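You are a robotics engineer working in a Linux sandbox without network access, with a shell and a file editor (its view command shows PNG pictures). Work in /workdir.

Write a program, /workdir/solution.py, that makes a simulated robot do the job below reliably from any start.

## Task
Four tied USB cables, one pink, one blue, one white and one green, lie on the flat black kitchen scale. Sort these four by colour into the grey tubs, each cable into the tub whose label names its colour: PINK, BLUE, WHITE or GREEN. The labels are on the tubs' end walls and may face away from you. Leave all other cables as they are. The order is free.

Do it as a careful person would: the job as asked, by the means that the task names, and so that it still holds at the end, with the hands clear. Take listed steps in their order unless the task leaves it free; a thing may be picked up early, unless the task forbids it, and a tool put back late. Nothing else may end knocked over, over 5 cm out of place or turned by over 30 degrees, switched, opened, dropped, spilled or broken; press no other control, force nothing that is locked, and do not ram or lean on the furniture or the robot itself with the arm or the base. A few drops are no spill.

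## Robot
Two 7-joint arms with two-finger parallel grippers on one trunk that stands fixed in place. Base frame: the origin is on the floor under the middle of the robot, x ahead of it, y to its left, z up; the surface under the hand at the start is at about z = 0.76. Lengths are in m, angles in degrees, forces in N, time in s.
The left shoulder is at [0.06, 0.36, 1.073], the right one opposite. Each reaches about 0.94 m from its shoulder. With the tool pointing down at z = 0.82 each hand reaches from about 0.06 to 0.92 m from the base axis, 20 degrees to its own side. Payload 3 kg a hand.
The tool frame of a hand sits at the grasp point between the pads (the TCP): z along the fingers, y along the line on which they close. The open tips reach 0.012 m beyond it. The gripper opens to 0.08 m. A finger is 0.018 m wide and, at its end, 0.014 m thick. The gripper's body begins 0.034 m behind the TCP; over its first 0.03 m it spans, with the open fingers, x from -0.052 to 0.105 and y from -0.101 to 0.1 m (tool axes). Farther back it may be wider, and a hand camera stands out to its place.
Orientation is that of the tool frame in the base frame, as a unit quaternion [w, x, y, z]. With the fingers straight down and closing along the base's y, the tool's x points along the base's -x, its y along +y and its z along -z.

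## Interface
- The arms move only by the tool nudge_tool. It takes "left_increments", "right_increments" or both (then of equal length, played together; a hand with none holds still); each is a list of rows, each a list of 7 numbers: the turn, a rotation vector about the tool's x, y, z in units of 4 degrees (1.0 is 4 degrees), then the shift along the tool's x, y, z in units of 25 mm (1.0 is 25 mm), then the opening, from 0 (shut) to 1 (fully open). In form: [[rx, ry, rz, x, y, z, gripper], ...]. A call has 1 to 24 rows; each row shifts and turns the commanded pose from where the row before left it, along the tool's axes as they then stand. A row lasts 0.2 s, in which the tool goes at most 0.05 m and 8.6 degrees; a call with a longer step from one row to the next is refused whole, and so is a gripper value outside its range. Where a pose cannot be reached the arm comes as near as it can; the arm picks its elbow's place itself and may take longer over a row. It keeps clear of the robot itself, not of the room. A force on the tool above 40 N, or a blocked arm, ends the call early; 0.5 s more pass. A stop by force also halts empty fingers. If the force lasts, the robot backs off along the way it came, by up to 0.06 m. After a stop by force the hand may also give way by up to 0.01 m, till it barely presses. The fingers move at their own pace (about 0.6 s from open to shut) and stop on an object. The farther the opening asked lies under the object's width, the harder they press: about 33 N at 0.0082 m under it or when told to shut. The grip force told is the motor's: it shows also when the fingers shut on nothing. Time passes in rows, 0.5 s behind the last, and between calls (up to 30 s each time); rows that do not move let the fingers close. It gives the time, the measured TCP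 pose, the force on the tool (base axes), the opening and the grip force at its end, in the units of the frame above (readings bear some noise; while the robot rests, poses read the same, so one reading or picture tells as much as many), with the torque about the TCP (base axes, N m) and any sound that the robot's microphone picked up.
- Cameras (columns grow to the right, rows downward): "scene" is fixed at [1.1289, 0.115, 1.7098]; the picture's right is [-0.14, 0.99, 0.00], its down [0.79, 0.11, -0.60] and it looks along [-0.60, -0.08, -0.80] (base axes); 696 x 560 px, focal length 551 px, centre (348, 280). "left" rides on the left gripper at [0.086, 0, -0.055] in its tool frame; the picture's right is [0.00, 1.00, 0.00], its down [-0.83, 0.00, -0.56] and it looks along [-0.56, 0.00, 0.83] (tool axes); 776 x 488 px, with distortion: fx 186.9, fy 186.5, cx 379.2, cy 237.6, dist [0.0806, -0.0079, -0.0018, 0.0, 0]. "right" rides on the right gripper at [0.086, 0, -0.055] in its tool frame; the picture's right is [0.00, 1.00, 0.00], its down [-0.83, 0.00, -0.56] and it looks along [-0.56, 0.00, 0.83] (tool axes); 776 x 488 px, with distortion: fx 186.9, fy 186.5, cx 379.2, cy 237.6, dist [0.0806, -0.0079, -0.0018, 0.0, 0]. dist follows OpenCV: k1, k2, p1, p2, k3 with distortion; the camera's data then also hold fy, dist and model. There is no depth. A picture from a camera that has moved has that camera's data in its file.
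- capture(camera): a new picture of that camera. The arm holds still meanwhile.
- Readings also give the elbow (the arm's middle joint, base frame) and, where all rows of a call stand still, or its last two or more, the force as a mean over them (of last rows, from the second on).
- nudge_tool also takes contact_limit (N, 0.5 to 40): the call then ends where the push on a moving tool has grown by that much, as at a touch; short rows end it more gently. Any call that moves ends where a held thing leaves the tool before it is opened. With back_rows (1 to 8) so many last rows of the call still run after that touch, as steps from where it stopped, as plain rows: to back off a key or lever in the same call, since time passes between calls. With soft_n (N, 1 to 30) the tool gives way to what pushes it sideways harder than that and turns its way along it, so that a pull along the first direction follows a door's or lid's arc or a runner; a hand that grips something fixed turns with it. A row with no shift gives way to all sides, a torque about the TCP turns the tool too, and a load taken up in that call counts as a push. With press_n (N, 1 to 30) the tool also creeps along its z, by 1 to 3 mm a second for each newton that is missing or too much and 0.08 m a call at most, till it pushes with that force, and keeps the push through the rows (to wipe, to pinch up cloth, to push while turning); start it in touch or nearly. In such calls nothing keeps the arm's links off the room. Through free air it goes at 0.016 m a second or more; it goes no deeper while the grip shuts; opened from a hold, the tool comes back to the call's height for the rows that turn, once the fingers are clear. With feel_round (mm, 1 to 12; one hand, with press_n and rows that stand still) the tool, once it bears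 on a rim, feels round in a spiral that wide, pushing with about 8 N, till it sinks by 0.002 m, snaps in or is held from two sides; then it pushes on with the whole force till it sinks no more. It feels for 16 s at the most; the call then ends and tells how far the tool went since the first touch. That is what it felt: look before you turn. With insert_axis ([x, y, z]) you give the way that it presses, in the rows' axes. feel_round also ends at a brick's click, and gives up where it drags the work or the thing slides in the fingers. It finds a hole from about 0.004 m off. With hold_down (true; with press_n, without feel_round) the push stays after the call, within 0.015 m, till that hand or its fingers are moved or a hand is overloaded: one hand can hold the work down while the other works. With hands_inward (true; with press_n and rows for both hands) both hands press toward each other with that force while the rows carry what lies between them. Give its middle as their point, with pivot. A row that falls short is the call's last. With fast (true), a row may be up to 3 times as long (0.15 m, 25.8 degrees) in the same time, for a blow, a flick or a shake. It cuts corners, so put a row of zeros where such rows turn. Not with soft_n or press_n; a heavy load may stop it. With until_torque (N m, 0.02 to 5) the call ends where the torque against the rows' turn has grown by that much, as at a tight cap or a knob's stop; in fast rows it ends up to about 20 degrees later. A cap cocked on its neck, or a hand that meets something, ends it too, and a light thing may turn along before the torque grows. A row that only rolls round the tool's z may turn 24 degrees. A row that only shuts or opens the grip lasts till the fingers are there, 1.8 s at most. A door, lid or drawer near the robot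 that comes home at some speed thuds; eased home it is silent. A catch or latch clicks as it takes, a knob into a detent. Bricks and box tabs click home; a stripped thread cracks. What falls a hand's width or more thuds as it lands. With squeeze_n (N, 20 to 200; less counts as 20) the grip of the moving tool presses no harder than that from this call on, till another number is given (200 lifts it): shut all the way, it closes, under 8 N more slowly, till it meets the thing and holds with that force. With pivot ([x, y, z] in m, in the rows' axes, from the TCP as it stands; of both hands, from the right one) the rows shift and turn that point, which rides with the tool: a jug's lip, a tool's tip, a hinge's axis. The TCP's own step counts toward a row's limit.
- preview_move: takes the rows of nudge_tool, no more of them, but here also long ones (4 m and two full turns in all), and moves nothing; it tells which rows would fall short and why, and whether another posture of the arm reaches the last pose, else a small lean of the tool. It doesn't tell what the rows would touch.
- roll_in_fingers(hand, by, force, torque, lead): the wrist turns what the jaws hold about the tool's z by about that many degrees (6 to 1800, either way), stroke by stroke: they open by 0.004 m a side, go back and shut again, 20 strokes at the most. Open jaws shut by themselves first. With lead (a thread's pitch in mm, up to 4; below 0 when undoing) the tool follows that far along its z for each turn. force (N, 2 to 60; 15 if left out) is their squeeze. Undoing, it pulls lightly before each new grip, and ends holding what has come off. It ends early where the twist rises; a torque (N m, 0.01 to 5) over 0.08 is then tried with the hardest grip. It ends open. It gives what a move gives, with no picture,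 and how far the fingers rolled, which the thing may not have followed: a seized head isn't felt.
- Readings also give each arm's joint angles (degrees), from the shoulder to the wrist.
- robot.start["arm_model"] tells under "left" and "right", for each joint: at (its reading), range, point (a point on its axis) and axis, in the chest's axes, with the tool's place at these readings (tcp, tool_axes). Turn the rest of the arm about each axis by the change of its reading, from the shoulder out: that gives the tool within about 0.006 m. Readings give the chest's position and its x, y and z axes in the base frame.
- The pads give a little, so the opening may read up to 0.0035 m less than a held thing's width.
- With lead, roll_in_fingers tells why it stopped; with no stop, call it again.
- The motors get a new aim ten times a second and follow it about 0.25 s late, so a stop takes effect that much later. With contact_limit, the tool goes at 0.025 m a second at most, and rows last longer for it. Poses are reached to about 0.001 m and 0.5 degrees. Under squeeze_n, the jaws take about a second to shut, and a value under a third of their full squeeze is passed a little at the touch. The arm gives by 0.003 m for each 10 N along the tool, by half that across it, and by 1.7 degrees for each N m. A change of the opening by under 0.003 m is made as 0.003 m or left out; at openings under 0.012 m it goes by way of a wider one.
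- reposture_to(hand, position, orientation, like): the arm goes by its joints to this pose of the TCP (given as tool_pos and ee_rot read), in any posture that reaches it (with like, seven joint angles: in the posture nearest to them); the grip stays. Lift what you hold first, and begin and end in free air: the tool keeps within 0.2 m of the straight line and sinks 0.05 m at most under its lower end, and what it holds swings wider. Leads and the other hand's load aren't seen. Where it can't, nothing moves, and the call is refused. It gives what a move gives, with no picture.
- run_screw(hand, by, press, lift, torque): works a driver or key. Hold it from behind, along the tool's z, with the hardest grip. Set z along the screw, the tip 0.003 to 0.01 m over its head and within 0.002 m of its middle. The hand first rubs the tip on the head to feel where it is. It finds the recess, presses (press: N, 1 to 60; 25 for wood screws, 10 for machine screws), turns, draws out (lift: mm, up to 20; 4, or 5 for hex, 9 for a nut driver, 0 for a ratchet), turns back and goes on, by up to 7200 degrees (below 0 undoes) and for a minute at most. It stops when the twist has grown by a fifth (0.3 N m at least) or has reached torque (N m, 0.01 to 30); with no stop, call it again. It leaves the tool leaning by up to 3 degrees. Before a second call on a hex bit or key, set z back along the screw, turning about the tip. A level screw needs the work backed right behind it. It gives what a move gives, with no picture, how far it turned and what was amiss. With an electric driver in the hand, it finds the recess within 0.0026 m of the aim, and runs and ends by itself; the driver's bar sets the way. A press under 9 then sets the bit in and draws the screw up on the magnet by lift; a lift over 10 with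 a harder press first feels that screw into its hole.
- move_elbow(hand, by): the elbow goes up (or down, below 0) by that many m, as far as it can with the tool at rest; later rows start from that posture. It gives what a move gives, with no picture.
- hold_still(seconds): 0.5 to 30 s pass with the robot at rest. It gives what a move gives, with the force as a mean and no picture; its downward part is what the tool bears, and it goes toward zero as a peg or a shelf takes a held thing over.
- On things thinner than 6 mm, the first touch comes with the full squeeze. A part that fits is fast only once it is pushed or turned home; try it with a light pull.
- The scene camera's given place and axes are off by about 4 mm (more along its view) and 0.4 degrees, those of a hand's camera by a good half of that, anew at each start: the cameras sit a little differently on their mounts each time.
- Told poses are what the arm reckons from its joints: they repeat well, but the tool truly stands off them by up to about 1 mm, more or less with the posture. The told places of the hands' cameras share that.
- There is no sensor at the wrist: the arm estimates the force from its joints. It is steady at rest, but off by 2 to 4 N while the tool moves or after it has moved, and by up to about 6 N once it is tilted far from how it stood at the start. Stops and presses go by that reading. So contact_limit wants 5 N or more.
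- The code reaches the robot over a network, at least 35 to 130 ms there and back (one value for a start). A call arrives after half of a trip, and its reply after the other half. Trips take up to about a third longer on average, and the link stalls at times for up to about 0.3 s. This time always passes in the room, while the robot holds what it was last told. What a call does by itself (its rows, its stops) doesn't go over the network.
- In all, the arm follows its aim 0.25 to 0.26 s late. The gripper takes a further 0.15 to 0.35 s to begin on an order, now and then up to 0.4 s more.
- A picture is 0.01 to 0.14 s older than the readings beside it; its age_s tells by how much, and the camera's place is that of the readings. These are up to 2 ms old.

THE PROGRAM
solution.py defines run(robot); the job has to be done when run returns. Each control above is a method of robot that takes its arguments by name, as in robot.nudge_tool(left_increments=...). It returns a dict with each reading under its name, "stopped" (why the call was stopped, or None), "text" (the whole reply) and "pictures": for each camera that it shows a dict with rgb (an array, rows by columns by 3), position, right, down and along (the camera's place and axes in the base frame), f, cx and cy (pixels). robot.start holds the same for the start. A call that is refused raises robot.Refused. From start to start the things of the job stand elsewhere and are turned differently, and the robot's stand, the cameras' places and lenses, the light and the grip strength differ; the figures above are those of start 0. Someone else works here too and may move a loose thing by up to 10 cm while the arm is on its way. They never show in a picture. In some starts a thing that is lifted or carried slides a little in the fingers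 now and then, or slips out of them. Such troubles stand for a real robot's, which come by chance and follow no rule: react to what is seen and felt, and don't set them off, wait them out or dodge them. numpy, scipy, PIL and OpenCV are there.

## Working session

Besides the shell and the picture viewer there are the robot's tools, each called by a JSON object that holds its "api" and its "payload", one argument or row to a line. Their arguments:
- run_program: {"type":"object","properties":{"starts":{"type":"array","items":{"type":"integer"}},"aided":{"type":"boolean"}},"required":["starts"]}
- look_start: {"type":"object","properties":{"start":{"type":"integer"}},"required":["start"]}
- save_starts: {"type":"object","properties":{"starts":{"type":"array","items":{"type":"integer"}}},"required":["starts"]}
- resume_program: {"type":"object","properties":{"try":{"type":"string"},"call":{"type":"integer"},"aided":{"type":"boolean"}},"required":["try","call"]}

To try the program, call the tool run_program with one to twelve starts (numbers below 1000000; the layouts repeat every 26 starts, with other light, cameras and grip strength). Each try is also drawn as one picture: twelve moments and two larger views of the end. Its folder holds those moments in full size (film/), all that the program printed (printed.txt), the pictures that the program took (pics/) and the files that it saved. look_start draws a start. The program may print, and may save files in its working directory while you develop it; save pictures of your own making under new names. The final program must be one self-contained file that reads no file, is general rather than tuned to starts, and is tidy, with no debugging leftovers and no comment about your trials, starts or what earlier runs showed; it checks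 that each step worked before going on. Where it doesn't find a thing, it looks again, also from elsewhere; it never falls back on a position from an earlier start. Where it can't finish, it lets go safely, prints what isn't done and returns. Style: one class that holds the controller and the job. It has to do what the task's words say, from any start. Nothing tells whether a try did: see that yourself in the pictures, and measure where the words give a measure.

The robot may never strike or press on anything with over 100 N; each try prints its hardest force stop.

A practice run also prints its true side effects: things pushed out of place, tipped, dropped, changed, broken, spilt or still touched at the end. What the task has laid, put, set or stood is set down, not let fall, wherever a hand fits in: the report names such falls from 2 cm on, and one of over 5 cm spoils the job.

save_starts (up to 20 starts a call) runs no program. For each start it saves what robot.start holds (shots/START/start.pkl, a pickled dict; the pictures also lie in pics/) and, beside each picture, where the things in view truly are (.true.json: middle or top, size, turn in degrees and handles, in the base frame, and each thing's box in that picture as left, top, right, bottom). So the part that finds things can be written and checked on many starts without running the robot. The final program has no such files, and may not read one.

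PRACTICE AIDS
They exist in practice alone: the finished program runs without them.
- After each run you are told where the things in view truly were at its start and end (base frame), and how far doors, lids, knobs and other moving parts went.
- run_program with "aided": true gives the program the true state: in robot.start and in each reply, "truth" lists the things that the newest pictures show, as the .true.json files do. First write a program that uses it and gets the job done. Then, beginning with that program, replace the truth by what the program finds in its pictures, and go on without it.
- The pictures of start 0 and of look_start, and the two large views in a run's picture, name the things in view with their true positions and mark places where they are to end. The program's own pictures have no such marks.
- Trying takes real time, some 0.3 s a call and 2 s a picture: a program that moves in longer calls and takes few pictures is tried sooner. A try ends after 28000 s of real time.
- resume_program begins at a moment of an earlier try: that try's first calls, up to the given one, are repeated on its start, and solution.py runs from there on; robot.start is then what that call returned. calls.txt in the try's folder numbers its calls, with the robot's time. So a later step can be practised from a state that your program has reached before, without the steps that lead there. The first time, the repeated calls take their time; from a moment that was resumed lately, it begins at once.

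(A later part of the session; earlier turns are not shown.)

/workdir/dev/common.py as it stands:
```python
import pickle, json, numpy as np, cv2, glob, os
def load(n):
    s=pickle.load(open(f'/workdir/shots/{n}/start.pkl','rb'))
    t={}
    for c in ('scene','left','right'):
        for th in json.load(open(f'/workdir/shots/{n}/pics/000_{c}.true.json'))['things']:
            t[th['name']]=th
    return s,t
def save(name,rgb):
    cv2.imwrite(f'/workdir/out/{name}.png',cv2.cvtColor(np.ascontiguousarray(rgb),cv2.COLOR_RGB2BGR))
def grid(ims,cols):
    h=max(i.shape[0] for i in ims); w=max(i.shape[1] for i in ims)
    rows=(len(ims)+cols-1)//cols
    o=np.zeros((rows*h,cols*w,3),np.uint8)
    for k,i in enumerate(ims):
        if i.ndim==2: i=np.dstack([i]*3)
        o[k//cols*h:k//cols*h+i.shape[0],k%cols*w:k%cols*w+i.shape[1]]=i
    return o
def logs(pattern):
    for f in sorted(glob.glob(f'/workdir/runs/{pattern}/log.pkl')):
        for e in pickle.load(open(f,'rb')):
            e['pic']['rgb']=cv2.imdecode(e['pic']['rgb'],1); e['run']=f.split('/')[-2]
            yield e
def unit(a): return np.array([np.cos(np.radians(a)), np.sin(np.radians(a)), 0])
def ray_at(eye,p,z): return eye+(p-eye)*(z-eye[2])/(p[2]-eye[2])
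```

{"api": "run_program", "payload": {
  "starts": [0,2,4,5,6,7],
  "aided": true
}}

```text
start 0: the program ran to its end; ended at 210 s after 185 calls; force stops 0; side effects: none; picture: runs/014_start0/film.png
truly, at the start (base frame, m): pink tied USB cable middle [0.545, 0.001, 0.786], turned -90.0 degrees; tub marked PINK middle [0.652, 0.415, 0.782], turned 59.0 degrees; blue tied USB cable middle [0.6, 0.0, 0.785], turned -90.0 degrees; tub marked BLUE middle [0.65, 0.234, 0.782], turned 176.0 degrees; white tied USB cable middle [0.656, 0.001, 0.785], turned -90.0 degrees; tub marked WHITE middle [0.665, -0.202, 0.782], turned -106.0 degrees; green tied USB cable middle [0.711, 0.0, 0.785], turned -90.0 degrees; tub marked GREEN middle [0.617, -0.366, 0.782], turned 5.0 degrees; kitchen scale tare button middle [0.544, -0.055, 0.779], slid to -0.0 (shut 0.0, open 0.002); kitchen scale middle [0.63, 0.0, 0.769], turned -90.0 degrees; copper wool tip cleaner middle [0.82, 0.193, 0.776], turned -90.0 degrees; holder jaw middle [0.854, 0.267, 0.776], slid to -0.0 (shut 0.0, open 0.03); circuit board holder middle [0.855, 0.267, 0.769], turned -112.0 degrees; lamp shade middle [1.025, 0.288, 0.984], turned to -0.0 degrees (shut -25.0, open 35.0); rosin dish middle [0.862, 0.323, 0.763], turned -90.0 degrees
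truly, at the end (base frame, m): pink tied USB cable middle [0.653, 0.417, 0.771], turned -32.0 degrees; tub marked PINK middle [0.652, 0.415, 0.782], turned 59.0 degrees; blue tied USB cable middle [0.649, 0.237, 0.771], turned -94.0 degrees; tub marked BLUE middle [0.651, 0.236, 0.782], turned 176.0 degrees; white tied USB cable middle [0.662, -0.203, 0.771], turned -18.0 degrees; tub marked WHITE middle [0.665, -0.202, 0.782], turned -106.0 degrees; green tied USB cable middle [0.721, -0.11, 0.767], turned -175.0 degrees; tub marked GREEN middle [0.617, -0.366, 0.782], turned 5.0 degrees
truly, parts that move: kitchen scale tare button slides from 0 (shut) to 2 (open) mm: -0 at the start, -0 to -0 on the way, -0 at the end; holder jaw slides from 0 (shut) to 30 (open) mm: -0 at the start, -0 to -0 on the way, -0 at the end; lamp shade turns from -25 (shut) to 35 (open) degrees: -0 at the start, -0 to -0 on the way, -0 at the end
Not done: the green cable is not seen lying in its tub.
#17 t=31 ('overtub', 'pink') !! DROP 4 [0.6063 0.2263 0.849 ]
#18 t=32 ('overtub', 'pink') !! over False 0 0.0 (array([-0.2254, -0.0618,  0.0622]), 1)
#28 t=39 ('locate', 'pink') !! locate True 5 [0.5376 0.1695 0.7758] -133 ([0.539, 0.167, 0.767], -133.0, 180)
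#56 t=74 ('overtub', 'blue') !! DROP 2 [0.6346 0.1569 0.8495]
#57 t=76 ('overtub', 'blue') !! over False 0 0.0 (array([-0.1576, -0.0312,  0.0645]), 0)
#67 t=82 ('locate', 'blue') !! locate True 5 [0.6298 0.1021 0.787 ] -120 ([0.626, 0.102, 0.781], -120.0, 14)
#97 t=119 ('overtub', 'green') !! DROP 1 [ 0.6834 -0.1094  0.8482]
#98 t=121 ('overtub', 'green') !! over False 0 0.0 (array([-0.1086, -0.0295,  0.0636]), 0)
#108 t=129 ('locate', 'green') !! locate True 5 [ 0.7205 -0.1123  0.7715] -174 ([0.721, -0.11, 0.767], -175.0, 0)
#108 t=129 ('pick', 'green') !! pick None 0.04 calls 0
#108 t=129 ('slide', 'green') !! room [ 0.7205 -0.1123  0.7715] -174 None
#112 t=132 ('pick', 'green') !! pick None 0.04 calls 0
#112 t=132 ('slide', 'green') !! room [ 0.7211 -0.1121  0.7709] -175 None
#126 t=147 ('overtub', 'white') !! DROP 0 [ 0.6602 -0.0676  0.8486]
#127 t=149 ('overtub', 'white') !! over False 0 0.0 (array([-0.0671,  0.0063,  0.0639]), 0)
#135 t=153 ('locate', 'white') !! locate True 4 [ 0.6606 -0.0445  0.7915] -95 ([0.659, -0.043, 0.785], -95.0, 0)
#160 t=182 ('pick', 'green') !! pick None 0.0402 calls 0
#160 t=182 ('slide', 'green') !! room [ 0.7189 -0.111   0.7731] -176 None
#164 t=185 ('pick', 'green') !! pick None 0.0402 calls 0
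#164 t=185 ('slide', 'green') !! room [ 0.7187 -0.1115  0.7718] -176 None
#168 t=188 ('pick', 'green') !! pick None 0.0402 calls 0
#168 t=188 ('slide', 'green') !! room [ 0.7185 -0.1113  0.7716] -176 None
calls 185 pics 59 t 209.9

start 2: the program ran to its end; ended at 250 s after 201 calls; force stops 0; side effects: none; picture: runs/014_start2/film.png
truly, at the start (base frame, m): pink tied USB cable middle [0.545, 0.001, 0.786], turned -90.0 degrees; tub marked PINK middle [0.678, 0.369, 0.782], turned 55.0 degrees; blue tied USB cable middle [0.6, 0.0, 0.785], turned -90.0 degrees; tub marked BLUE middle [0.65, 0.18, 0.782], turned -90.0 degrees; white tied USB cable middle [0.656, 0.001, 0.785], turned -90.0 degrees; tub marked WHITE middle [0.65, -0.18, 0.782], turned -90.0 degrees; green tied USB cable middle [0.711, 0.0, 0.785], turned -90.0 degrees; tub marked GREEN middle [0.636, -0.342, 0.782], turned -104.0 degrees; kitchen scale tare button middle [0.544, -0.055, 0.779], slid to -0.0 (shut 0.0, open 0.002); kitchen scale middle [0.63, 0.0, 0.769], turned -90.0 degrees
truly, at the end (base frame, m): pink tied USB cable middle [0.676, 0.369, 0.771], turned -35.0 degrees; tub marked PINK middle [0.678, 0.37, 0.782], turned 55.0 degrees; blue tied USB cable middle [0.65, 0.178, 0.771], turned -1.0 degrees; tub marked BLUE middle [0.65, 0.181, 0.782], turned -90.0 degrees; white tied USB cable middle [0.648, -0.182, 0.771], turned -2.0 degrees; tub marked WHITE middle [0.65, -0.182, 0.782], turned -90.0 degrees; green tied USB cable middle [0.636, -0.342, 0.771], turned 167.0 degrees; tub marked GREEN middle [0.636, -0.342, 0.782], turned -104.0 degrees
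truly, parts that move: kitchen scale tare button slides from 0 (shut) to 2 (open) mm: -0 at the start, -0 to -0 on the way, -0 at the end; holder jaw slides from 0 (shut) to 30 (open) mm: -0 at the start, -0 to -0 on the way, -0 at the end; soldering station switch turns from -12 (shut) to 12 (open) degrees: -12 at the start, -12 to -12 on the way, -12 at the end
Done: each of the four cables lies in its tub.
#11 t=22 ('overtub', 'pink') !! DROP 6 [0.6535 0.2939 0.8473]
#12 t=23 ('overtub', 'pink') !! over False 0 0.0 (array([-0.2911, -0.1134,  0.061 ]), 1)
#22 t=32 ('locate', 'pink') !! locate True 5 [0.6617 0.2761 0.7734] 169 ([0.66, 0.274, 0.767], -11.0, 0)
#22 t=32 ('pick', 'pink') !! pick None 0.0402 calls 0
#22 t=32 ('slide', 'pink') !! room [0.6617 0.2761 0.7734] 169 [0.6175 0.2847 0.7734]
#58 t=80 ('overtub', 'blue') !! DROP 4 [0.6498 0.1791 0.8494]
#59 t=82 ('overtub', 'blue') !! over False 0 0.0 (array([-0.1794, -0.0499,  0.0636]), 0)
#77 t=95 ('locate', 'blue') !! search True [0.6711 0.1762 0.7997]
#81 t=99 ('locate', 'blue') !! locate True 11 [0.6719 0.1763 0.7988] -61 ([0.669, 0.174, 0.793], -60.0, 24)
#110 t=141 ('overtub', 'green') !! DROP 6 [ 0.6429 -0.3035  0.8497]
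#111 t=142 ('overtub', 'green') !! over False 0 0.0 (array([-0.3031, -0.0702,  0.0644]), 0)
#121 t=149 ('locate', 'green') !! locate True 5 [ 0.6529 -0.2684  0.8177] -87 ([0.65, -0.268, 0.812], -87.0, 0)
#121 t=149 ('locate', 'green') !! tub tub marked GREEN False 0.002 1.0
#128 t=159 ('overtub', 'green') !! tub tub marked GREEN False 0.002 1.0
#132 t=167 ('overtub', 'green') !! tub tub marked GREEN False 0.0012 1.0
#135 t=170 ('overtub', 'green') !! over True 4 0.0191 (array([-0.0268,  0.0084, -0.0614]), 1)
#153 t=195 ('overtub', 'white') !! DROP 1 [ 0.6528 -0.1076  0.8481]
#154 t=197 ('overtub', 'white') !! over False 0 0.0 (array([-0.1085, -0.0013,  0.0633]), 0)
#164 t=203 ('locate', 'white') !! locate True 5 [ 0.658  -0.0707  0.7899] -90 ([0.656, -0.069, 0.785], -90.0, 0)
calls 201 pics 62 t 250.3

start 4: the program ran to its end; ended at 242 s after 190 calls; force stops 0; side effects: none; picture: runs/014_start4/film.png
truly, at the start (base frame, m): pink tied USB cable middle [0.54, 0.068, 0.785], turned -91.0 degrees; tub marked PINK middle [0.661, 0.427, 0.782], turned 69.0 degrees; blue tied USB cable middle [0.6, 0.05, 0.785], turned -90.0 degrees; tub marked BLUE middle [0.621, 0.221, 0.782], turned -96.0 degrees; white tied USB cable middle [0.656, 0.051, 0.785], turned -90.0 degrees; tub marked WHITE middle [0.65, -0.13, 0.782], turned -90.0 degrees; green tied USB cable middle [0.711, 0.051, 0.785], turned -90.0 degrees; tub marked GREEN middle [0.642, -0.284, 0.782], turned 163.0 degrees; kitchen scale tare button middle [0.544, -0.005, 0.779], slid to -0.0 (shut 0.0, open 0.002); kitchen scale middle [0.63, 0.05, 0.769], turned -90.0 degrees
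truly, at the end (base frame, m): pink tied USB cable middle [0.656, 0.427, 0.771], turned -20.0 degrees; tub marked PINK middle [0.661, 0.427, 0.782], turned 69.0 degrees; blue tied USB cable middle [0.62, 0.216, 0.771], turned -5.0 degrees; tub marked BLUE middle [0.621, 0.221, 0.782], turned -95.0 degrees; white tied USB cable middle [0.647, -0.135, 0.771], turned 174.0 degrees; tub marked WHITE middle [0.65, -0.13, 0.782], turned -90.0 degrees; green tied USB cable middle [0.641, -0.285, 0.771], turned -105.0 degrees; tub marked GREEN middle [0.642, -0.284, 0.782], turned 163.0 degrees
truly, parts that move: kitchen scale tare button slides from 0 (shut) to 2 (open) mm: -0 at the start, -0 to -0 on the way, -0 at the end; holder jaw slides from 0 (shut) to 30 (open) mm: -0 at the start, -0 to -0 on the way, -0 at the end; lamp shade turns from -25 (shut) to 35 (open) degrees: -0 at the start, -0 to -0 on the way, -0 at the end
Done: each of the four cables lies in its tub.
#8 t=22 ('label', '') !! tub tub marked PINK False 0.0032 0.0
#18 t=38 ('overtub', 'pink') !! DROP 7 [0.6474 0.3889 0.8469]
#19 t=40 ('overtub', 'pink') !! over False 0 0.0 (array([-0.3211, -0.1062,  0.0628]), 0)
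#29 t=46 ('locate', 'pink') !! locate True 5 [0.6259 0.3283 0.7938] -90 ([0.623, 0.331, 0.789], -90.0, 24)
#60 t=83 ('overtub', 'blue') !! DROP 2 [0.6164 0.1876 0.8484]
#61 t=85 ('overtub', 'blue') !! over False 0 0.0 (array([-0.1372, -0.0163,  0.0643]), 0)
#67 t=88 ('locate', 'blue') !! locate True 3 [0.6254 0.1104 0.8024] -86 ([0.622, 0.113, 0.798], -86.0, 14)
#74 t=98 ('overtub', 'blue') !! tub tub marked BLUE False 0.0014 0.0
#78 t=101 ('overtub', 'blue') !! tub tub marked BLUE False 0.0014 1.0
#81 t=104 ('overtub', 'blue') !! over True 4 0.0186 (array([-0.0238,  0.0016, -0.0793]), 14)
#101 t=137 ('overtub', 'green') !! DROP 6 [ 0.6488 -0.2472  0.8499]
#102 t=138 ('overtub', 'green') !! over False 0 0.0 (array([-0.2977, -0.0657,  0.0636]), 0)
#112 t=144 ('locate', 'green') !! locate True 5 [ 0.6586 -0.2069  0.816 ] -87 ([0.656, -0.206, 0.812], -88.0, 1)
#119 t=153 ('overtub', 'green') !! tub tub marked GREEN False 0.001 0.0
#123 t=159 ('overtub', 'green') !! tub tub marked GREEN False 0.003 0.0
#126 t=165 ('overtub', 'green') !! over True 4 0.0194 (array([-0.0081, -0.0235, -0.0671]), 1)
#144 t=189 ('overtub', 'white') !! DROP 1 [ 0.6535 -0.0587  0.8481]
#145 t=191 ('overtub', 'white') !! over False 0 0.0 (array([-0.1083,  0.0033,  0.0637]), 0)
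#151 t=194 ('locate', 'white') !! locate True 3 [ 0.6535 -0.0284  0.8044] -107 ([0.651, -0.027, 0.799], -109.0, 14)
#151 t=194 ('locate', 'white') !! tub tub marked WHITE False 0.0 -1.0
#160 t=205 ('overtub', 'white') !! tub tub marked WHITE False 0.0022 0.0
#163 t=208 ('overtub', 'white') !! over True 3 0.0179 (array([-0.0252,  0.0003, -0.078 ]), 13)
calls 190 pics 55 t 241.5

start 5: the program ran to its end; ended at 241 s after 198 calls; force stops 0; side effects: none; picture: runs/014_start5/film.png
truly, at the start (base frame, m): pink tied USB cable middle [0.543, 0.028, 0.785], turned 96.0 degrees; tub marked PINK middle [0.628, 0.324, 0.782], turned -100.0 degrees; blue tied USB cable middle [0.6, 0.0, 0.785], turned -90.0 degrees; tub marked BLUE middle [0.635, 0.167, 0.782], turned -83.0 degrees; white tied USB cable middle [0.656, 0.001, 0.785], turned -90.0 degrees; tub marked WHITE middle [0.639, -0.18, 0.782], turned -85.0 degrees; green tied USB cable middle [0.711, 0.0, 0.785], turned -90.0 degrees; tub marked GREEN middle [0.688, -0.343, 0.782], turned -18.0 degrees; kitchen scale tare button middle [0.544, -0.055, 0.779], slid to -0.0 (shut 0.0, open 0.002); glass dipping dish middle [0.85, -0.135, 0.77], turned -90.0 degrees; kitchen scale middle [0.63, 0.0, 0.769], turned -90.0 degrees; copper wool tip cleaner middle [0.82, 0.193, 0.776], turned -90.0 degrees; soldering iron cord middle [0.895, -0.269, 0.768]; green small USB plug middle [0.787, -0.034, 0.764], turned -122.0 degrees; holder jaw middle [0.854, 0.267, 0.776], slid to -0.0 (shut 0.0, open 0.03); loose orange rubber ring middle [0.857, -0.076, 0.761]
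truly, at the end (base frame, m): pink tied USB cable middle [0.63, 0.326, 0.771], turned 169.0 degrees; tub marked PINK middle [0.628, 0.324, 0.782], turned -100.0 degrees; blue tied USB cable middle [0.633, 0.164, 0.771], turned 7.0 degrees; tub marked BLUE middle [0.635, 0.167, 0.782], turned -83.0 degrees; white tied USB cable middle [0.639, -0.181, 0.771], turned -179.0 degrees; tub marked WHITE middle [0.639, -0.183, 0.782], turned -87.0 degrees; green tied USB cable middle [0.688, -0.341, 0.771], turned -106.0 degrees; tub marked GREEN middle [0.688, -0.343, 0.782], turned -18.0 degrees
truly, parts that move: kitchen scale tare button slides from 0 (shut) to 2 (open) mm: -0 at the start, -0 to -0 on the way, -0 at the end; holder jaw slides from 0 (shut) to 30 (open) mm: -0 at the start, -0 to -0 on the way, -0 at the end; soldering station switch turns from -12 (shut) to 12 (open) degrees: -12 at the start, -12 to -12 on the way, -12 at the end; straight tweezers leaf turns from 0 (shut) to 3 (open) degrees: -0 at the start, -0 to -0 on the way, -0 at the end
Done: each of the four cables lies in its tub.
#3 t=10 ('label', '') !! tub tub marked GREEN False 0.0008 0.0
#9 t=23 ('label', '') !! tub tub marked BLUE False 0.0014 0.0
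#26 t=48 ('overtub', 'pink') !! DROP 4 [0.6065 0.2495 0.8493]
#27 t=49 ('overtub', 'pink') !! over False 0 0.0 (array([-0.216 , -0.0803,  0.0641]), 0)
#39 t=57 ('locate', 'pink') !! locate True 6 [0.5996 0.2228 0.8168] -86 ([0.602, 0.222, 0.812], 95.0, 0)
#46 t=67 ('overtub', 'pink') !! tub tub marked PINK False 0.001 0.0
#50 t=69 ('overtub', 'pink') !! tub tub marked PINK False 0.0002 0.0
#53 t=72 ('overtub', 'pink') !! over True 4 0.0182 (array([-0.0263,  0.0081, -0.0662]), 0)
#71 t=95 ('overtub', 'blue') !! DROP 2 [0.6281 0.1329 0.849 ]
#72 t=96 ('overtub', 'blue') !! over False 0 0.0 (array([-0.1333, -0.0252,  0.0642]), 0)
#78 t=101 ('locate', 'blue') !! locate True 3 [0.635  0.0608 0.8033] -113 ([0.633, 0.063, 0.799], -114.0, 15)
#85 t=111 ('overtub', 'blue') !! tub tub marked BLUE False 0.0008 0.0
#89 t=118 ('overtub', 'blue') !! tub tub marked BLUE False 0.0008 0.0
#92 t=121 ('overtub', 'blue') !! over True 4 0.0186 (array([-0.0249, -0.0062, -0.0771]), 13)
#112 t=150 ('overtub', 'green') !! DROP 1 [ 0.7053 -0.114   0.8483]
#113 t=152 ('overtub', 'green') !! over False 0 0.0 (array([-0.1137, -0.0072,  0.0637]), 0)
#115 t=154 ('locate', 'green') !! moved tub marked WHITE [0.639, -0.18, 0.782] -85.0 [0.639, -0.183, 0.782] -87.0
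#123 t=159 ('locate', 'green') !! locate True 5 [ 0.7054 -0.0676  0.7912] -81 ([0.701, -0.067, 0.785], -81.0, 0)
#150 t=192 ('overtub', 'white') !! DROP 2 [ 0.6437 -0.1442  0.848 ]
#151 t=193 ('overtub', 'white') !! over False 0 0.0 (array([-0.1445, -0.0066,  0.0636]), 0)
#161 t=200 ('locate', 'white') !! locate True 5 [ 0.651  -0.0786  0.7899] -127 ([0.649, -0.077, 0.785], -128.0, 0)
calls 198 pics 61 t 241.1

start 6: the program ran to its end; ended at 213 s after 193 calls; force stops 0; side effects: none; picture: runs/014_start6/film.png
truly, at the start (base frame, m): pink tied USB cable middle [0.595, 0.001, 0.786], turned -90.0 degrees; tub marked PINK middle [0.712, 0.411, 0.782], turned 61.0 degrees; blue tied USB cable middle [0.65, 0.0, 0.785], turned -90.0 degrees; tub marked BLUE middle [0.683, 0.222, 0.782], turned 16.0 degrees; white tied USB cable middle [0.706, 0.001, 0.785], turned -90.0 degrees; tub marked WHITE middle [0.7, -0.18, 0.782], turned -90.0 degrees; green tied USB cable middle [0.761, 0.0, 0.785], turned -90.0 degrees; tub marked GREEN middle [0.709, -0.343, 0.782], turned 61.0 degrees; kitchen scale tare button middle [0.594, -0.055, 0.779], slid to -0.0 (shut 0.0, open 0.002); kitchen scale middle [0.68, 0.0, 0.769], turned -90.0 degrees
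truly, at the end (base frame, m): pink tied USB cable middle [0.658, 0.26, 0.791], turned -75.0 degrees; tub marked PINK middle [0.712, 0.411, 0.782], turned 61.0 degrees; blue tied USB cable middle [0.638, 0.233, 0.771], turned -90.0 degrees; tub marked BLUE middle [0.656, 0.24, 0.782], turned 17.0 degrees; white tied USB cable middle [0.69, -0.182, 0.771], turned -40.0 degrees; tub marked WHITE middle [0.698, -0.18, 0.782], turned -89.0 degrees; green tied USB cable middle [0.708, -0.343, 0.771], turned -27.0 degrees; tub marked GREEN middle [0.709, -0.343, 0.782], turned 61.0 degrees
truly, parts that move: kitchen scale tare button slides from 0 (shut) to 2 (open) mm: -0 at the start, -0 to -0 on the way, -0 at the end; holder jaw slides from 0 (shut) to 30 (open) mm: -0 at the start, -0 to -0 on the way, -0 at the end
Not done: the pink cable is not seen lying in its tub.
#11 t=22 ('overtub', 'pink') !! DROP 7 [0.6903 0.3373 0.8495]
#12 t=24 ('overtub', 'pink') !! over False 0 0.0 (array([-0.3358, -0.0985,  0.062 ]), 1)
#22 t=31 ('locate', 'pink') !! locate True 5 [0.7018 0.2456 0.7976] -81 ([0.699, 0.248, 0.791], -81.0, 22)
#22 t=31 ('pick', 'pink') !! pick None 0.04 calls 0
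#22 t=31 ('slide', 'pink') !! room [0.7018 0.2456 0.7976] -81 [0.6785 0.2545 0.7976]
#29 t=41 ('locate', 'pink') !! moved tub marked BLUE [0.684, 0.222, 0.782] 16.0 [0.664, 0.231, 0.782] 17.0
#31 t=42 ('pick', 'pink') !! pick None 0.04 calls 0
#31 t=42 ('slide', 'pink') !! room [0.683  0.2524 0.796 ] -81 [0.6593 0.2442 0.796 ]
#48 t=66 ('overtub', 'blue') !! DROP 1 [0.6584 0.1164 0.8481]
#49 t=67 ('overtub', 'blue') !! over False 0 0.0 (array([-0.1163, -0.0071,  0.0633]), 0)
#57 t=72 ('locate', 'blue') !! locate True 4 [0.6653 0.0936 0.788 ] -80 ([0.662, 0.093, 0.783], -80.0, 16)
#73 t=89 ('locate', 'blue') !! moved tub marked BLUE [0.663, 0.233, 0.782] 16.0 [0.661, 0.24, 0.782] 16.0
#88 t=112 ('overtub', 'green') !! DROP 5 [ 0.7203 -0.2661  0.8478]
#89 t=113 ('overtub', 'green') !! over False 0 0.0 (array([-0.2656, -0.0435,  0.0629]), 0)
#99 t=119 ('locate', 'green') !! locate True 5 [ 0.7323 -0.1824  0.7996] -78 ([0.73, -0.183, 0.792], -76.0, 24)
#126 t=154 ('overtub', 'white') !! DROP 3 [ 0.6982 -0.1798  0.8493]
#127 t=156 ('overtub', 'white') !! over False 0 0.0 (array([-0.1809, -0.0046,  0.0645]), 0)
#137 t=163 ('locate', 'white') !! locate True 5 [ 0.6935 -0.181   0.7779] 140 ([0.69, -0.182, 0.771], -40.0, 0)
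#163 t=186 ('locate', 'pink') !! locate True 6 [0.6841 0.2613 0.7962] -76 ([0.681, 0.264, 0.791], -75.0, 21)
#163 t=186 ('pick', 'pink') !! pick None 0.0397 calls 0
#163 t=186 ('slide', 'pink') !! room [0.6841 0.2613 0.7962] -76 [0.6599 0.2552 0.7962]
#169 t=196 ('locate', 'pink') !! moved tub marked BLUE [0.661, 0.24, 0.782] 16.0 [0.656, 0.24, 0.782] 17.0
#191 t=209 ('locate', 'pink') !! locate False 12 [0.6614 0.2571 0.7962] -79 ([0.658, 0.26, 0.791], -75.0, 21)
calls 193 pics 63 t 212.6

start 7: the program ran to its end; ended at 214 s after 181 calls; force stops 0; side effects: tub white was pushed out of place; picture: runs/014_start7/film.png
truly, at the start (base frame, m): pink tied USB cable middle [0.595, 0.001, 0.786], turned -90.0 degrees; tub marked PINK middle [0.67, 0.4, 0.782], turned -111.0 degrees; blue tied USB cable middle [0.65, 0.0, 0.785], turned -90.0 degrees; tub marked BLUE middle [0.73, 0.185, 0.782], turned 169.0 degrees; white tied USB cable middle [0.706, 0.001, 0.785], turned -90.0 degrees; tub marked WHITE middle [0.7, -0.18, 0.782], turned -90.0 degrees; green tied USB cable middle [0.761, 0.0, 0.785], turned -90.0 degrees; tub marked GREEN middle [0.68, -0.353, 0.782], turned -50.0 degrees; kitchen scale tare button middle [0.594, -0.055, 0.779], slid to -0.0 (shut 0.0, open 0.002); copper wool tip cleaner middle [0.87, 0.193, 0.776], turned -90.0 degrees; kitchen scale middle [0.68, 0.0, 0.769], turned -90.0 degrees
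truly, at the end (base frame, m): pink tied USB cable middle [0.667, 0.399, 0.771], turned -22.0 degrees; tub marked PINK middle [0.67, 0.4, 0.782], turned -111.0 degrees; blue tied USB cable middle [0.728, 0.185, 0.771], turned -102.0 degrees; tub marked BLUE middle [0.73, 0.185, 0.782], turned 169.0 degrees; white tied USB cable middle [0.61, -0.195, 0.771], turned 175.0 degrees; tub marked WHITE middle [0.611, -0.196, 0.782], turned -91.0 degrees; green tied USB cable middle [0.68, -0.355, 0.771], turned -143.0 degrees; tub marked GREEN middle [0.68, -0.353, 0.782], turned -50.0 degrees
truly, parts that move: kitchen scale tare button slides from 0 (shut) to 2 (open) mm: -0 at the start, -0 to -0 on the way, -0 at the end; holder jaw slides from 0 (shut) to 30 (open) mm: -0 at the start, -0 to -0 on the way, -0 at the end
Done: each of the four cables lies in its tub.
#19 t=33 ('overtub', 'pink') !! DROP 6 [0.6507 0.2912 0.847 ]
#20 t=35 ('overtub', 'pink') !! over False 0 0.0 (array([-0.2894, -0.0595,  0.0613]), 1)
#28 t=39 ('locate', 'pink') !! locate True 4 [0.6477 0.2768 0.7717] -85 ([0.644, 0.278, 0.767], -84.0, 0)
#28 t=39 ('locate', 'pink') !! tub tub marked BLUE False 0.0002 1.0
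#55 t=73 ('overtub', 'blue') !! DROP 3 [0.7303 0.1847 0.8496]
#56 t=74 ('overtub', 'blue') !! over False 0 0.0 (array([-0.1858, -0.0774,  0.0651]), 0)
#66 t=81 ('locate', 'blue') !! locate True 5 [0.7289 0.1593 0.7975] -57 ([0.727, 0.158, 0.792], -57.0, 25)
#95 t=121 ('overtub', 'green') !! DROP 3 [ 0.7216 -0.1774  0.8484]
#96 t=123 ('overtub', 'green') !! over False 0 0.0 (array([-0.1767, -0.0413,  0.0642]), 0)
#98 t=124 ('locate', 'green') !! moved tub marked WHITE [0.7, -0.18, 0.782] -90.0 [0.612, -0.196, 0.782] -91.0
#106 t=129 ('locate', 'green') !! locate True 5 [ 0.7713 -0.1789  0.7721] -73 ([0.771, -0.178, 0.767], -73.0, 180)
#133 t=162 ('overtub', 'white') !! DROP 2 [ 0.6441 -0.1297  0.8477]
#134 t=164 ('overtub', 'white') !! over False 0 0.0 (array([-0.1316, -0.0597,  0.0629]), 0)
#140 t=168 ('locate', 'white') !! locate True 3 [ 0.6189 -0.0938  0.804 ] -109 ([0.616, -0.093, 0.799], -109.0, 14)
#140 t=168 ('locate', 'white') !! tub tub marked WHITE False 0.0014 0.0
#147 t=177 ('overtub', 'white') !! tub tub marked WHITE False 0.0014 0.0
#151 t=180 ('overtub', 'white') !! tub tub marked WHITE False 0.0016 1.0
#154 t=183 ('overtub', 'white') !! over True 4 0.018 (array([-0.0257,  0.0023, -0.079 ]), 14)
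calls 181 pics 54 t 213.5
```

```bash
cd /workdir/dev; sed -n '/#8[89] /,/#106 /p' ../runs/014_start7/trace.txt | cut -c1-220; python3 - <<'E'
from common import *
ims=[]
for e in logs('014_start7'):
    if 86<=e['n']<=106:
        t=e['truth']['tub marked WHITE']; print(e['n'],e['read']['time_s'],e['tag'],t['centre'],t['yaw'],t['tilt'], e['read']['right_tool_pos']); ims.append(e['pic']['rgb'])
save('z',grid(ims[:6],2))
E
```

```text
#88 t=112 ('locate', 'green') .. move right [ 7.629e-01 -5.000e-04  8.350e-01] 90.6057 calls 1 err [-0.2095  0.4437  0.8   ] [-1.6, -1.1, 0.3]
#89 t=112 ('locate', 'green') .. locate True 2 [ 0.7633 -0.0009  0.7916] -89 ([0.761, 0.0, 0.785], -90.0, 0)
#90 t=114 ('pick', 'green') .. move right [ 0.7633 -0.0009  0.8358] 90.6057 calls 1 err [0.0605 0.035  0.3   ] [-1.3, -0.4, -0.7]
#91 t=116 ('pick', 'green') .. move right [ 0.7633 -0.0009  0.7915] 90.6057 calls 1 err [ 0.0605 -0.165  -0.1   ] [0.5, 2.0, 1.5]
#92 t=117 ('pick', 'green') .. pick 0.0135 0.0195 calls 3
#93 t=118 ('pick', 'green') .. move right [ 0.7633 -0.0011  0.8485] None calls 1 err [ 0.  -0.9  0.1] [1.2, -0.4, -0.5]
#95 t=121 ('overtub', 'green') !! DROP 3 [ 0.7216 -0.1774  0.8484]
#96 t=123 ('overtub', 'green') !! over False 0 0.0 (array([-0.1767, -0.0413,  0.0642]), 0)
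#97 t=124 ('locate', 'green') .. move right [ 0.7211 -0.1364  0.895 ] 90.6485 calls 1 err [ 0.664  -0.5974 -0.7   ] [-0.6, 0.0, -0.7]
#98 t=124 ('locate', 'green') !! moved tub marked WHITE [0.7, -0.18, 0.782] -90.0 [0.612, -0.196, 0.782] -91.0
#99 t=125 ('locate', 'green') .. move right [ 0.7481 -0.1485  0.895 ] 108.4058 calls 1 err [-0.7907  1.3666 -0.2   ] [0.5, 0.0, 0.4]
#101 t=126 ('locate', 'green') .. move right [ 0.7718 -0.1886  0.85  ] 107.2423 calls 1 err [0.5495 0.1478 0.8   ] [1.4, 0.1, 0.2]
#103 t=128 ('locate', 'green') .. move right [ 0.7593 -0.1404  0.89  ] 107.2423 calls 1 err [ 0.0076 -1.288  -0.2   ] [0.4, -1.2, -1.0]
#105 t=129 ('locate', 'green') .. move right [ 0.7711 -0.1791  0.835 ] 107.0292 calls 1 err [-0.2887  0.2099 -0.1   ] [-0.1, 0.0, 1.2]
#106 t=129 ('locate', 'green') !! locate True 5 [ 0.7713 -0.1789  0.7721] -73 ([0.771, -0.178, 0.767], -73.0, 180)
87 111.0 ('locate', 'green') [0.7, -0.18, 0.782] -90.0 0 [0.7623, 0.0392, 0.8902]
89 112.4 ('locate', 'green') [0.7, -0.18, 0.782] -90.0 0 [0.7627, -0.0001, 0.8358]
98 123.7 ('locate', 'green') [0.612, -0.196, 0.782] -91.0 0 [0.7218, -0.137, 0.8943]
100 125.3 ('locate', 'green') [0.612, -0.196, 0.782] -91.0 0 [0.7473, -0.1471, 0.8948]
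102 126.4 ('locate', 'green') [0.612, -0.196, 0.782] -91.0 0 [0.7723, -0.1885, 0.8508]
104 127.5 ('locate', 'green') [0.612, -0.196, 0.782] -91.0 0 [0.7593, -0.1417, 0.8898]
106 128.6 ('locate', 'green') [0.612, -0.196, 0.782] -91.0 0 [0.7708, -0.1789, 0.8349]
```

View /workdir/out/z.png

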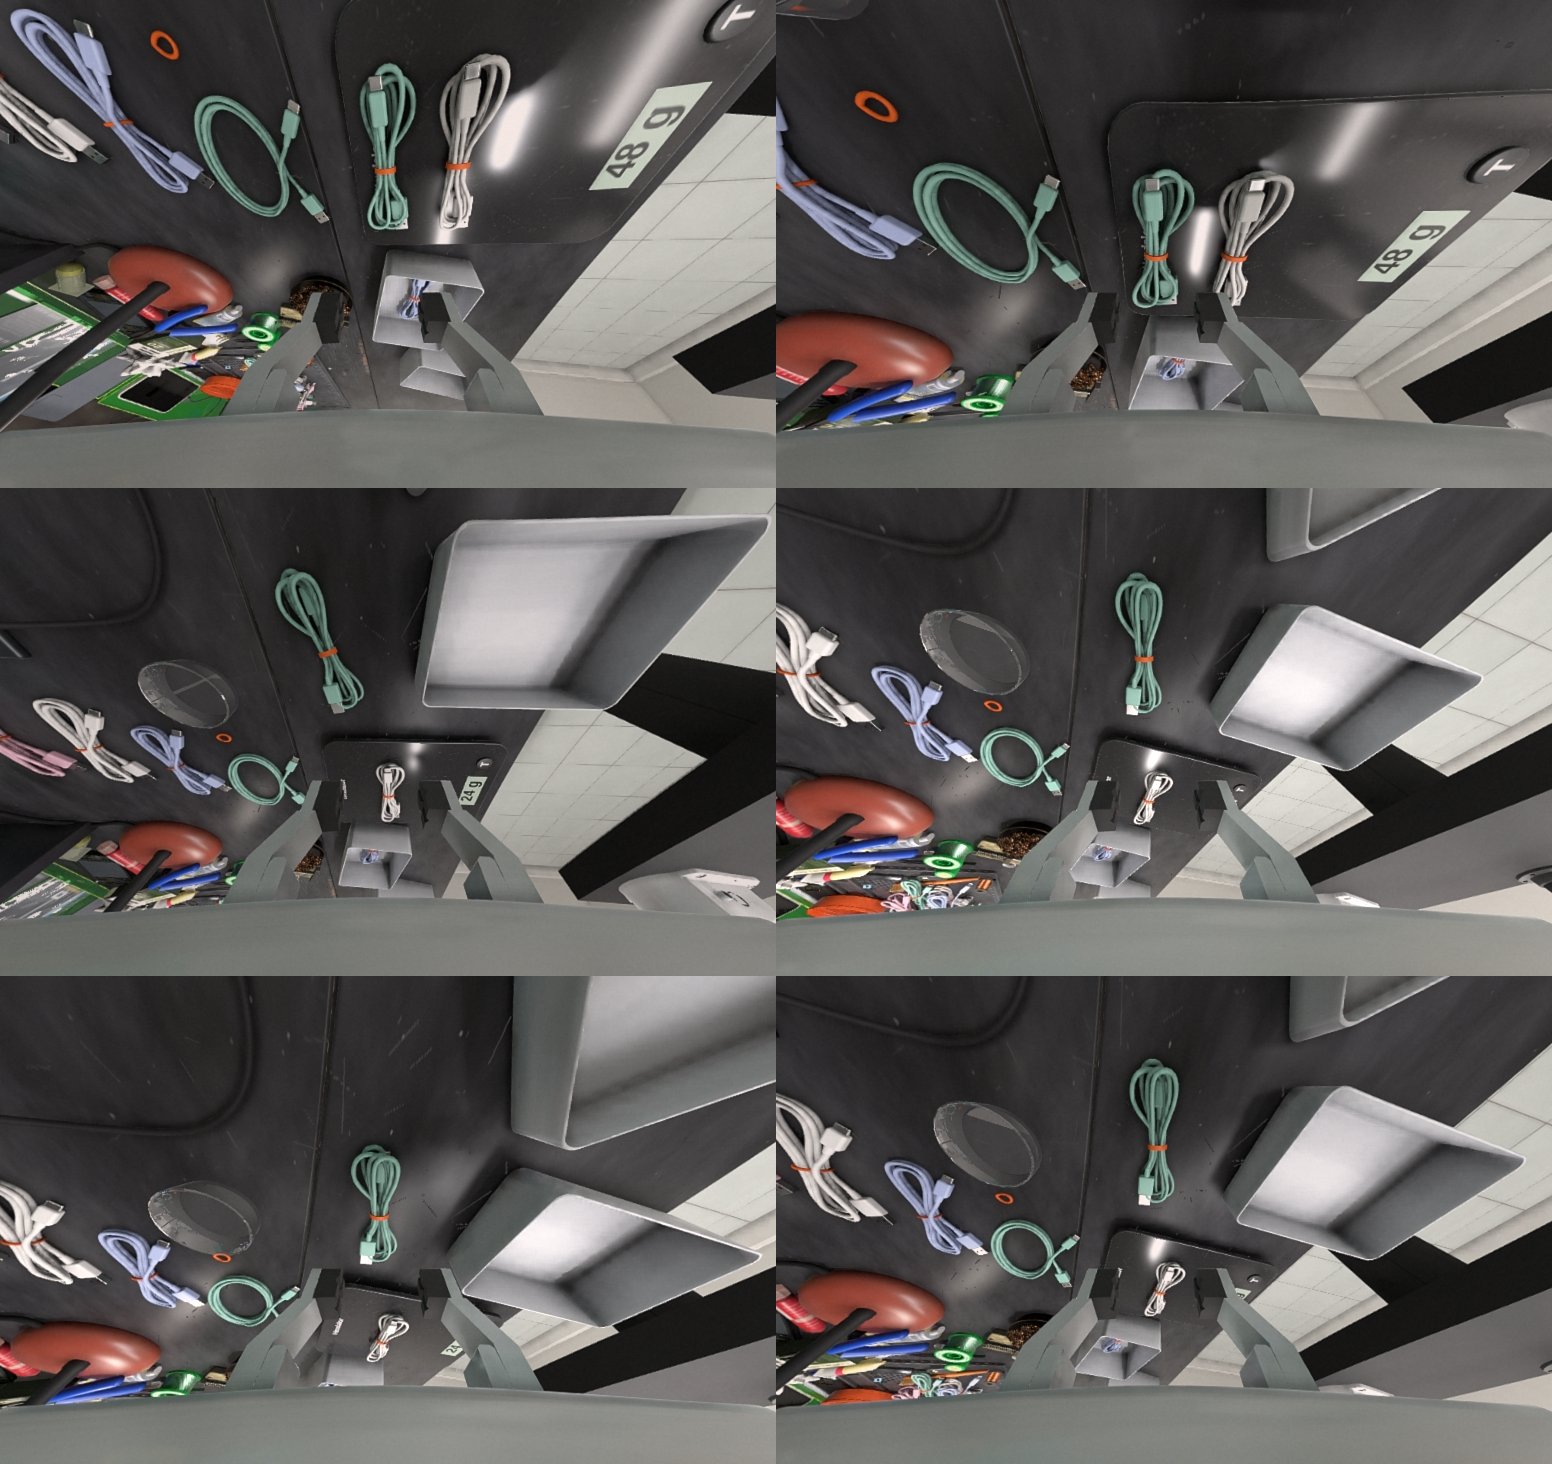

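```bash
cd /workdir/dev; ls ../runs/014_start7 ../runs/014_start7/film; grep -c . ../runs/014_start7/calls.txt; grep -l "moved" ../runs/00[67]_*/trace.txt | while read f; do grep -H moved $f | cut -c1-200; done
```

```text
../runs/014_start7:
calls.txt
film
film.png
log.pkl
pics
printed.txt
solution.py
trace.txt

../runs/014_start7/film:
00_0s.png
01_19s.png
02_32s.png
03_49s.png
04_69s.png
05_80s.png
06_100s.png
07_116s.png
08_139s.png
09_166s.png
10_188s.png
11_214s.png
181
../runs/006_start15/trace.txt:#3 t=12 ('label', '') !! moved tub marked WHITE [0.574, -0.187, 0.782] -112.0 [0.633, -0.175, 0.782] -112.0
../runs/007_start19/trace.txt:#3 t=10 ('label', '') !! moved tub marked PINK [0.628, 0.407, 0.782] 179.0 [0.672, 0.378, 0.782] 179.0
```

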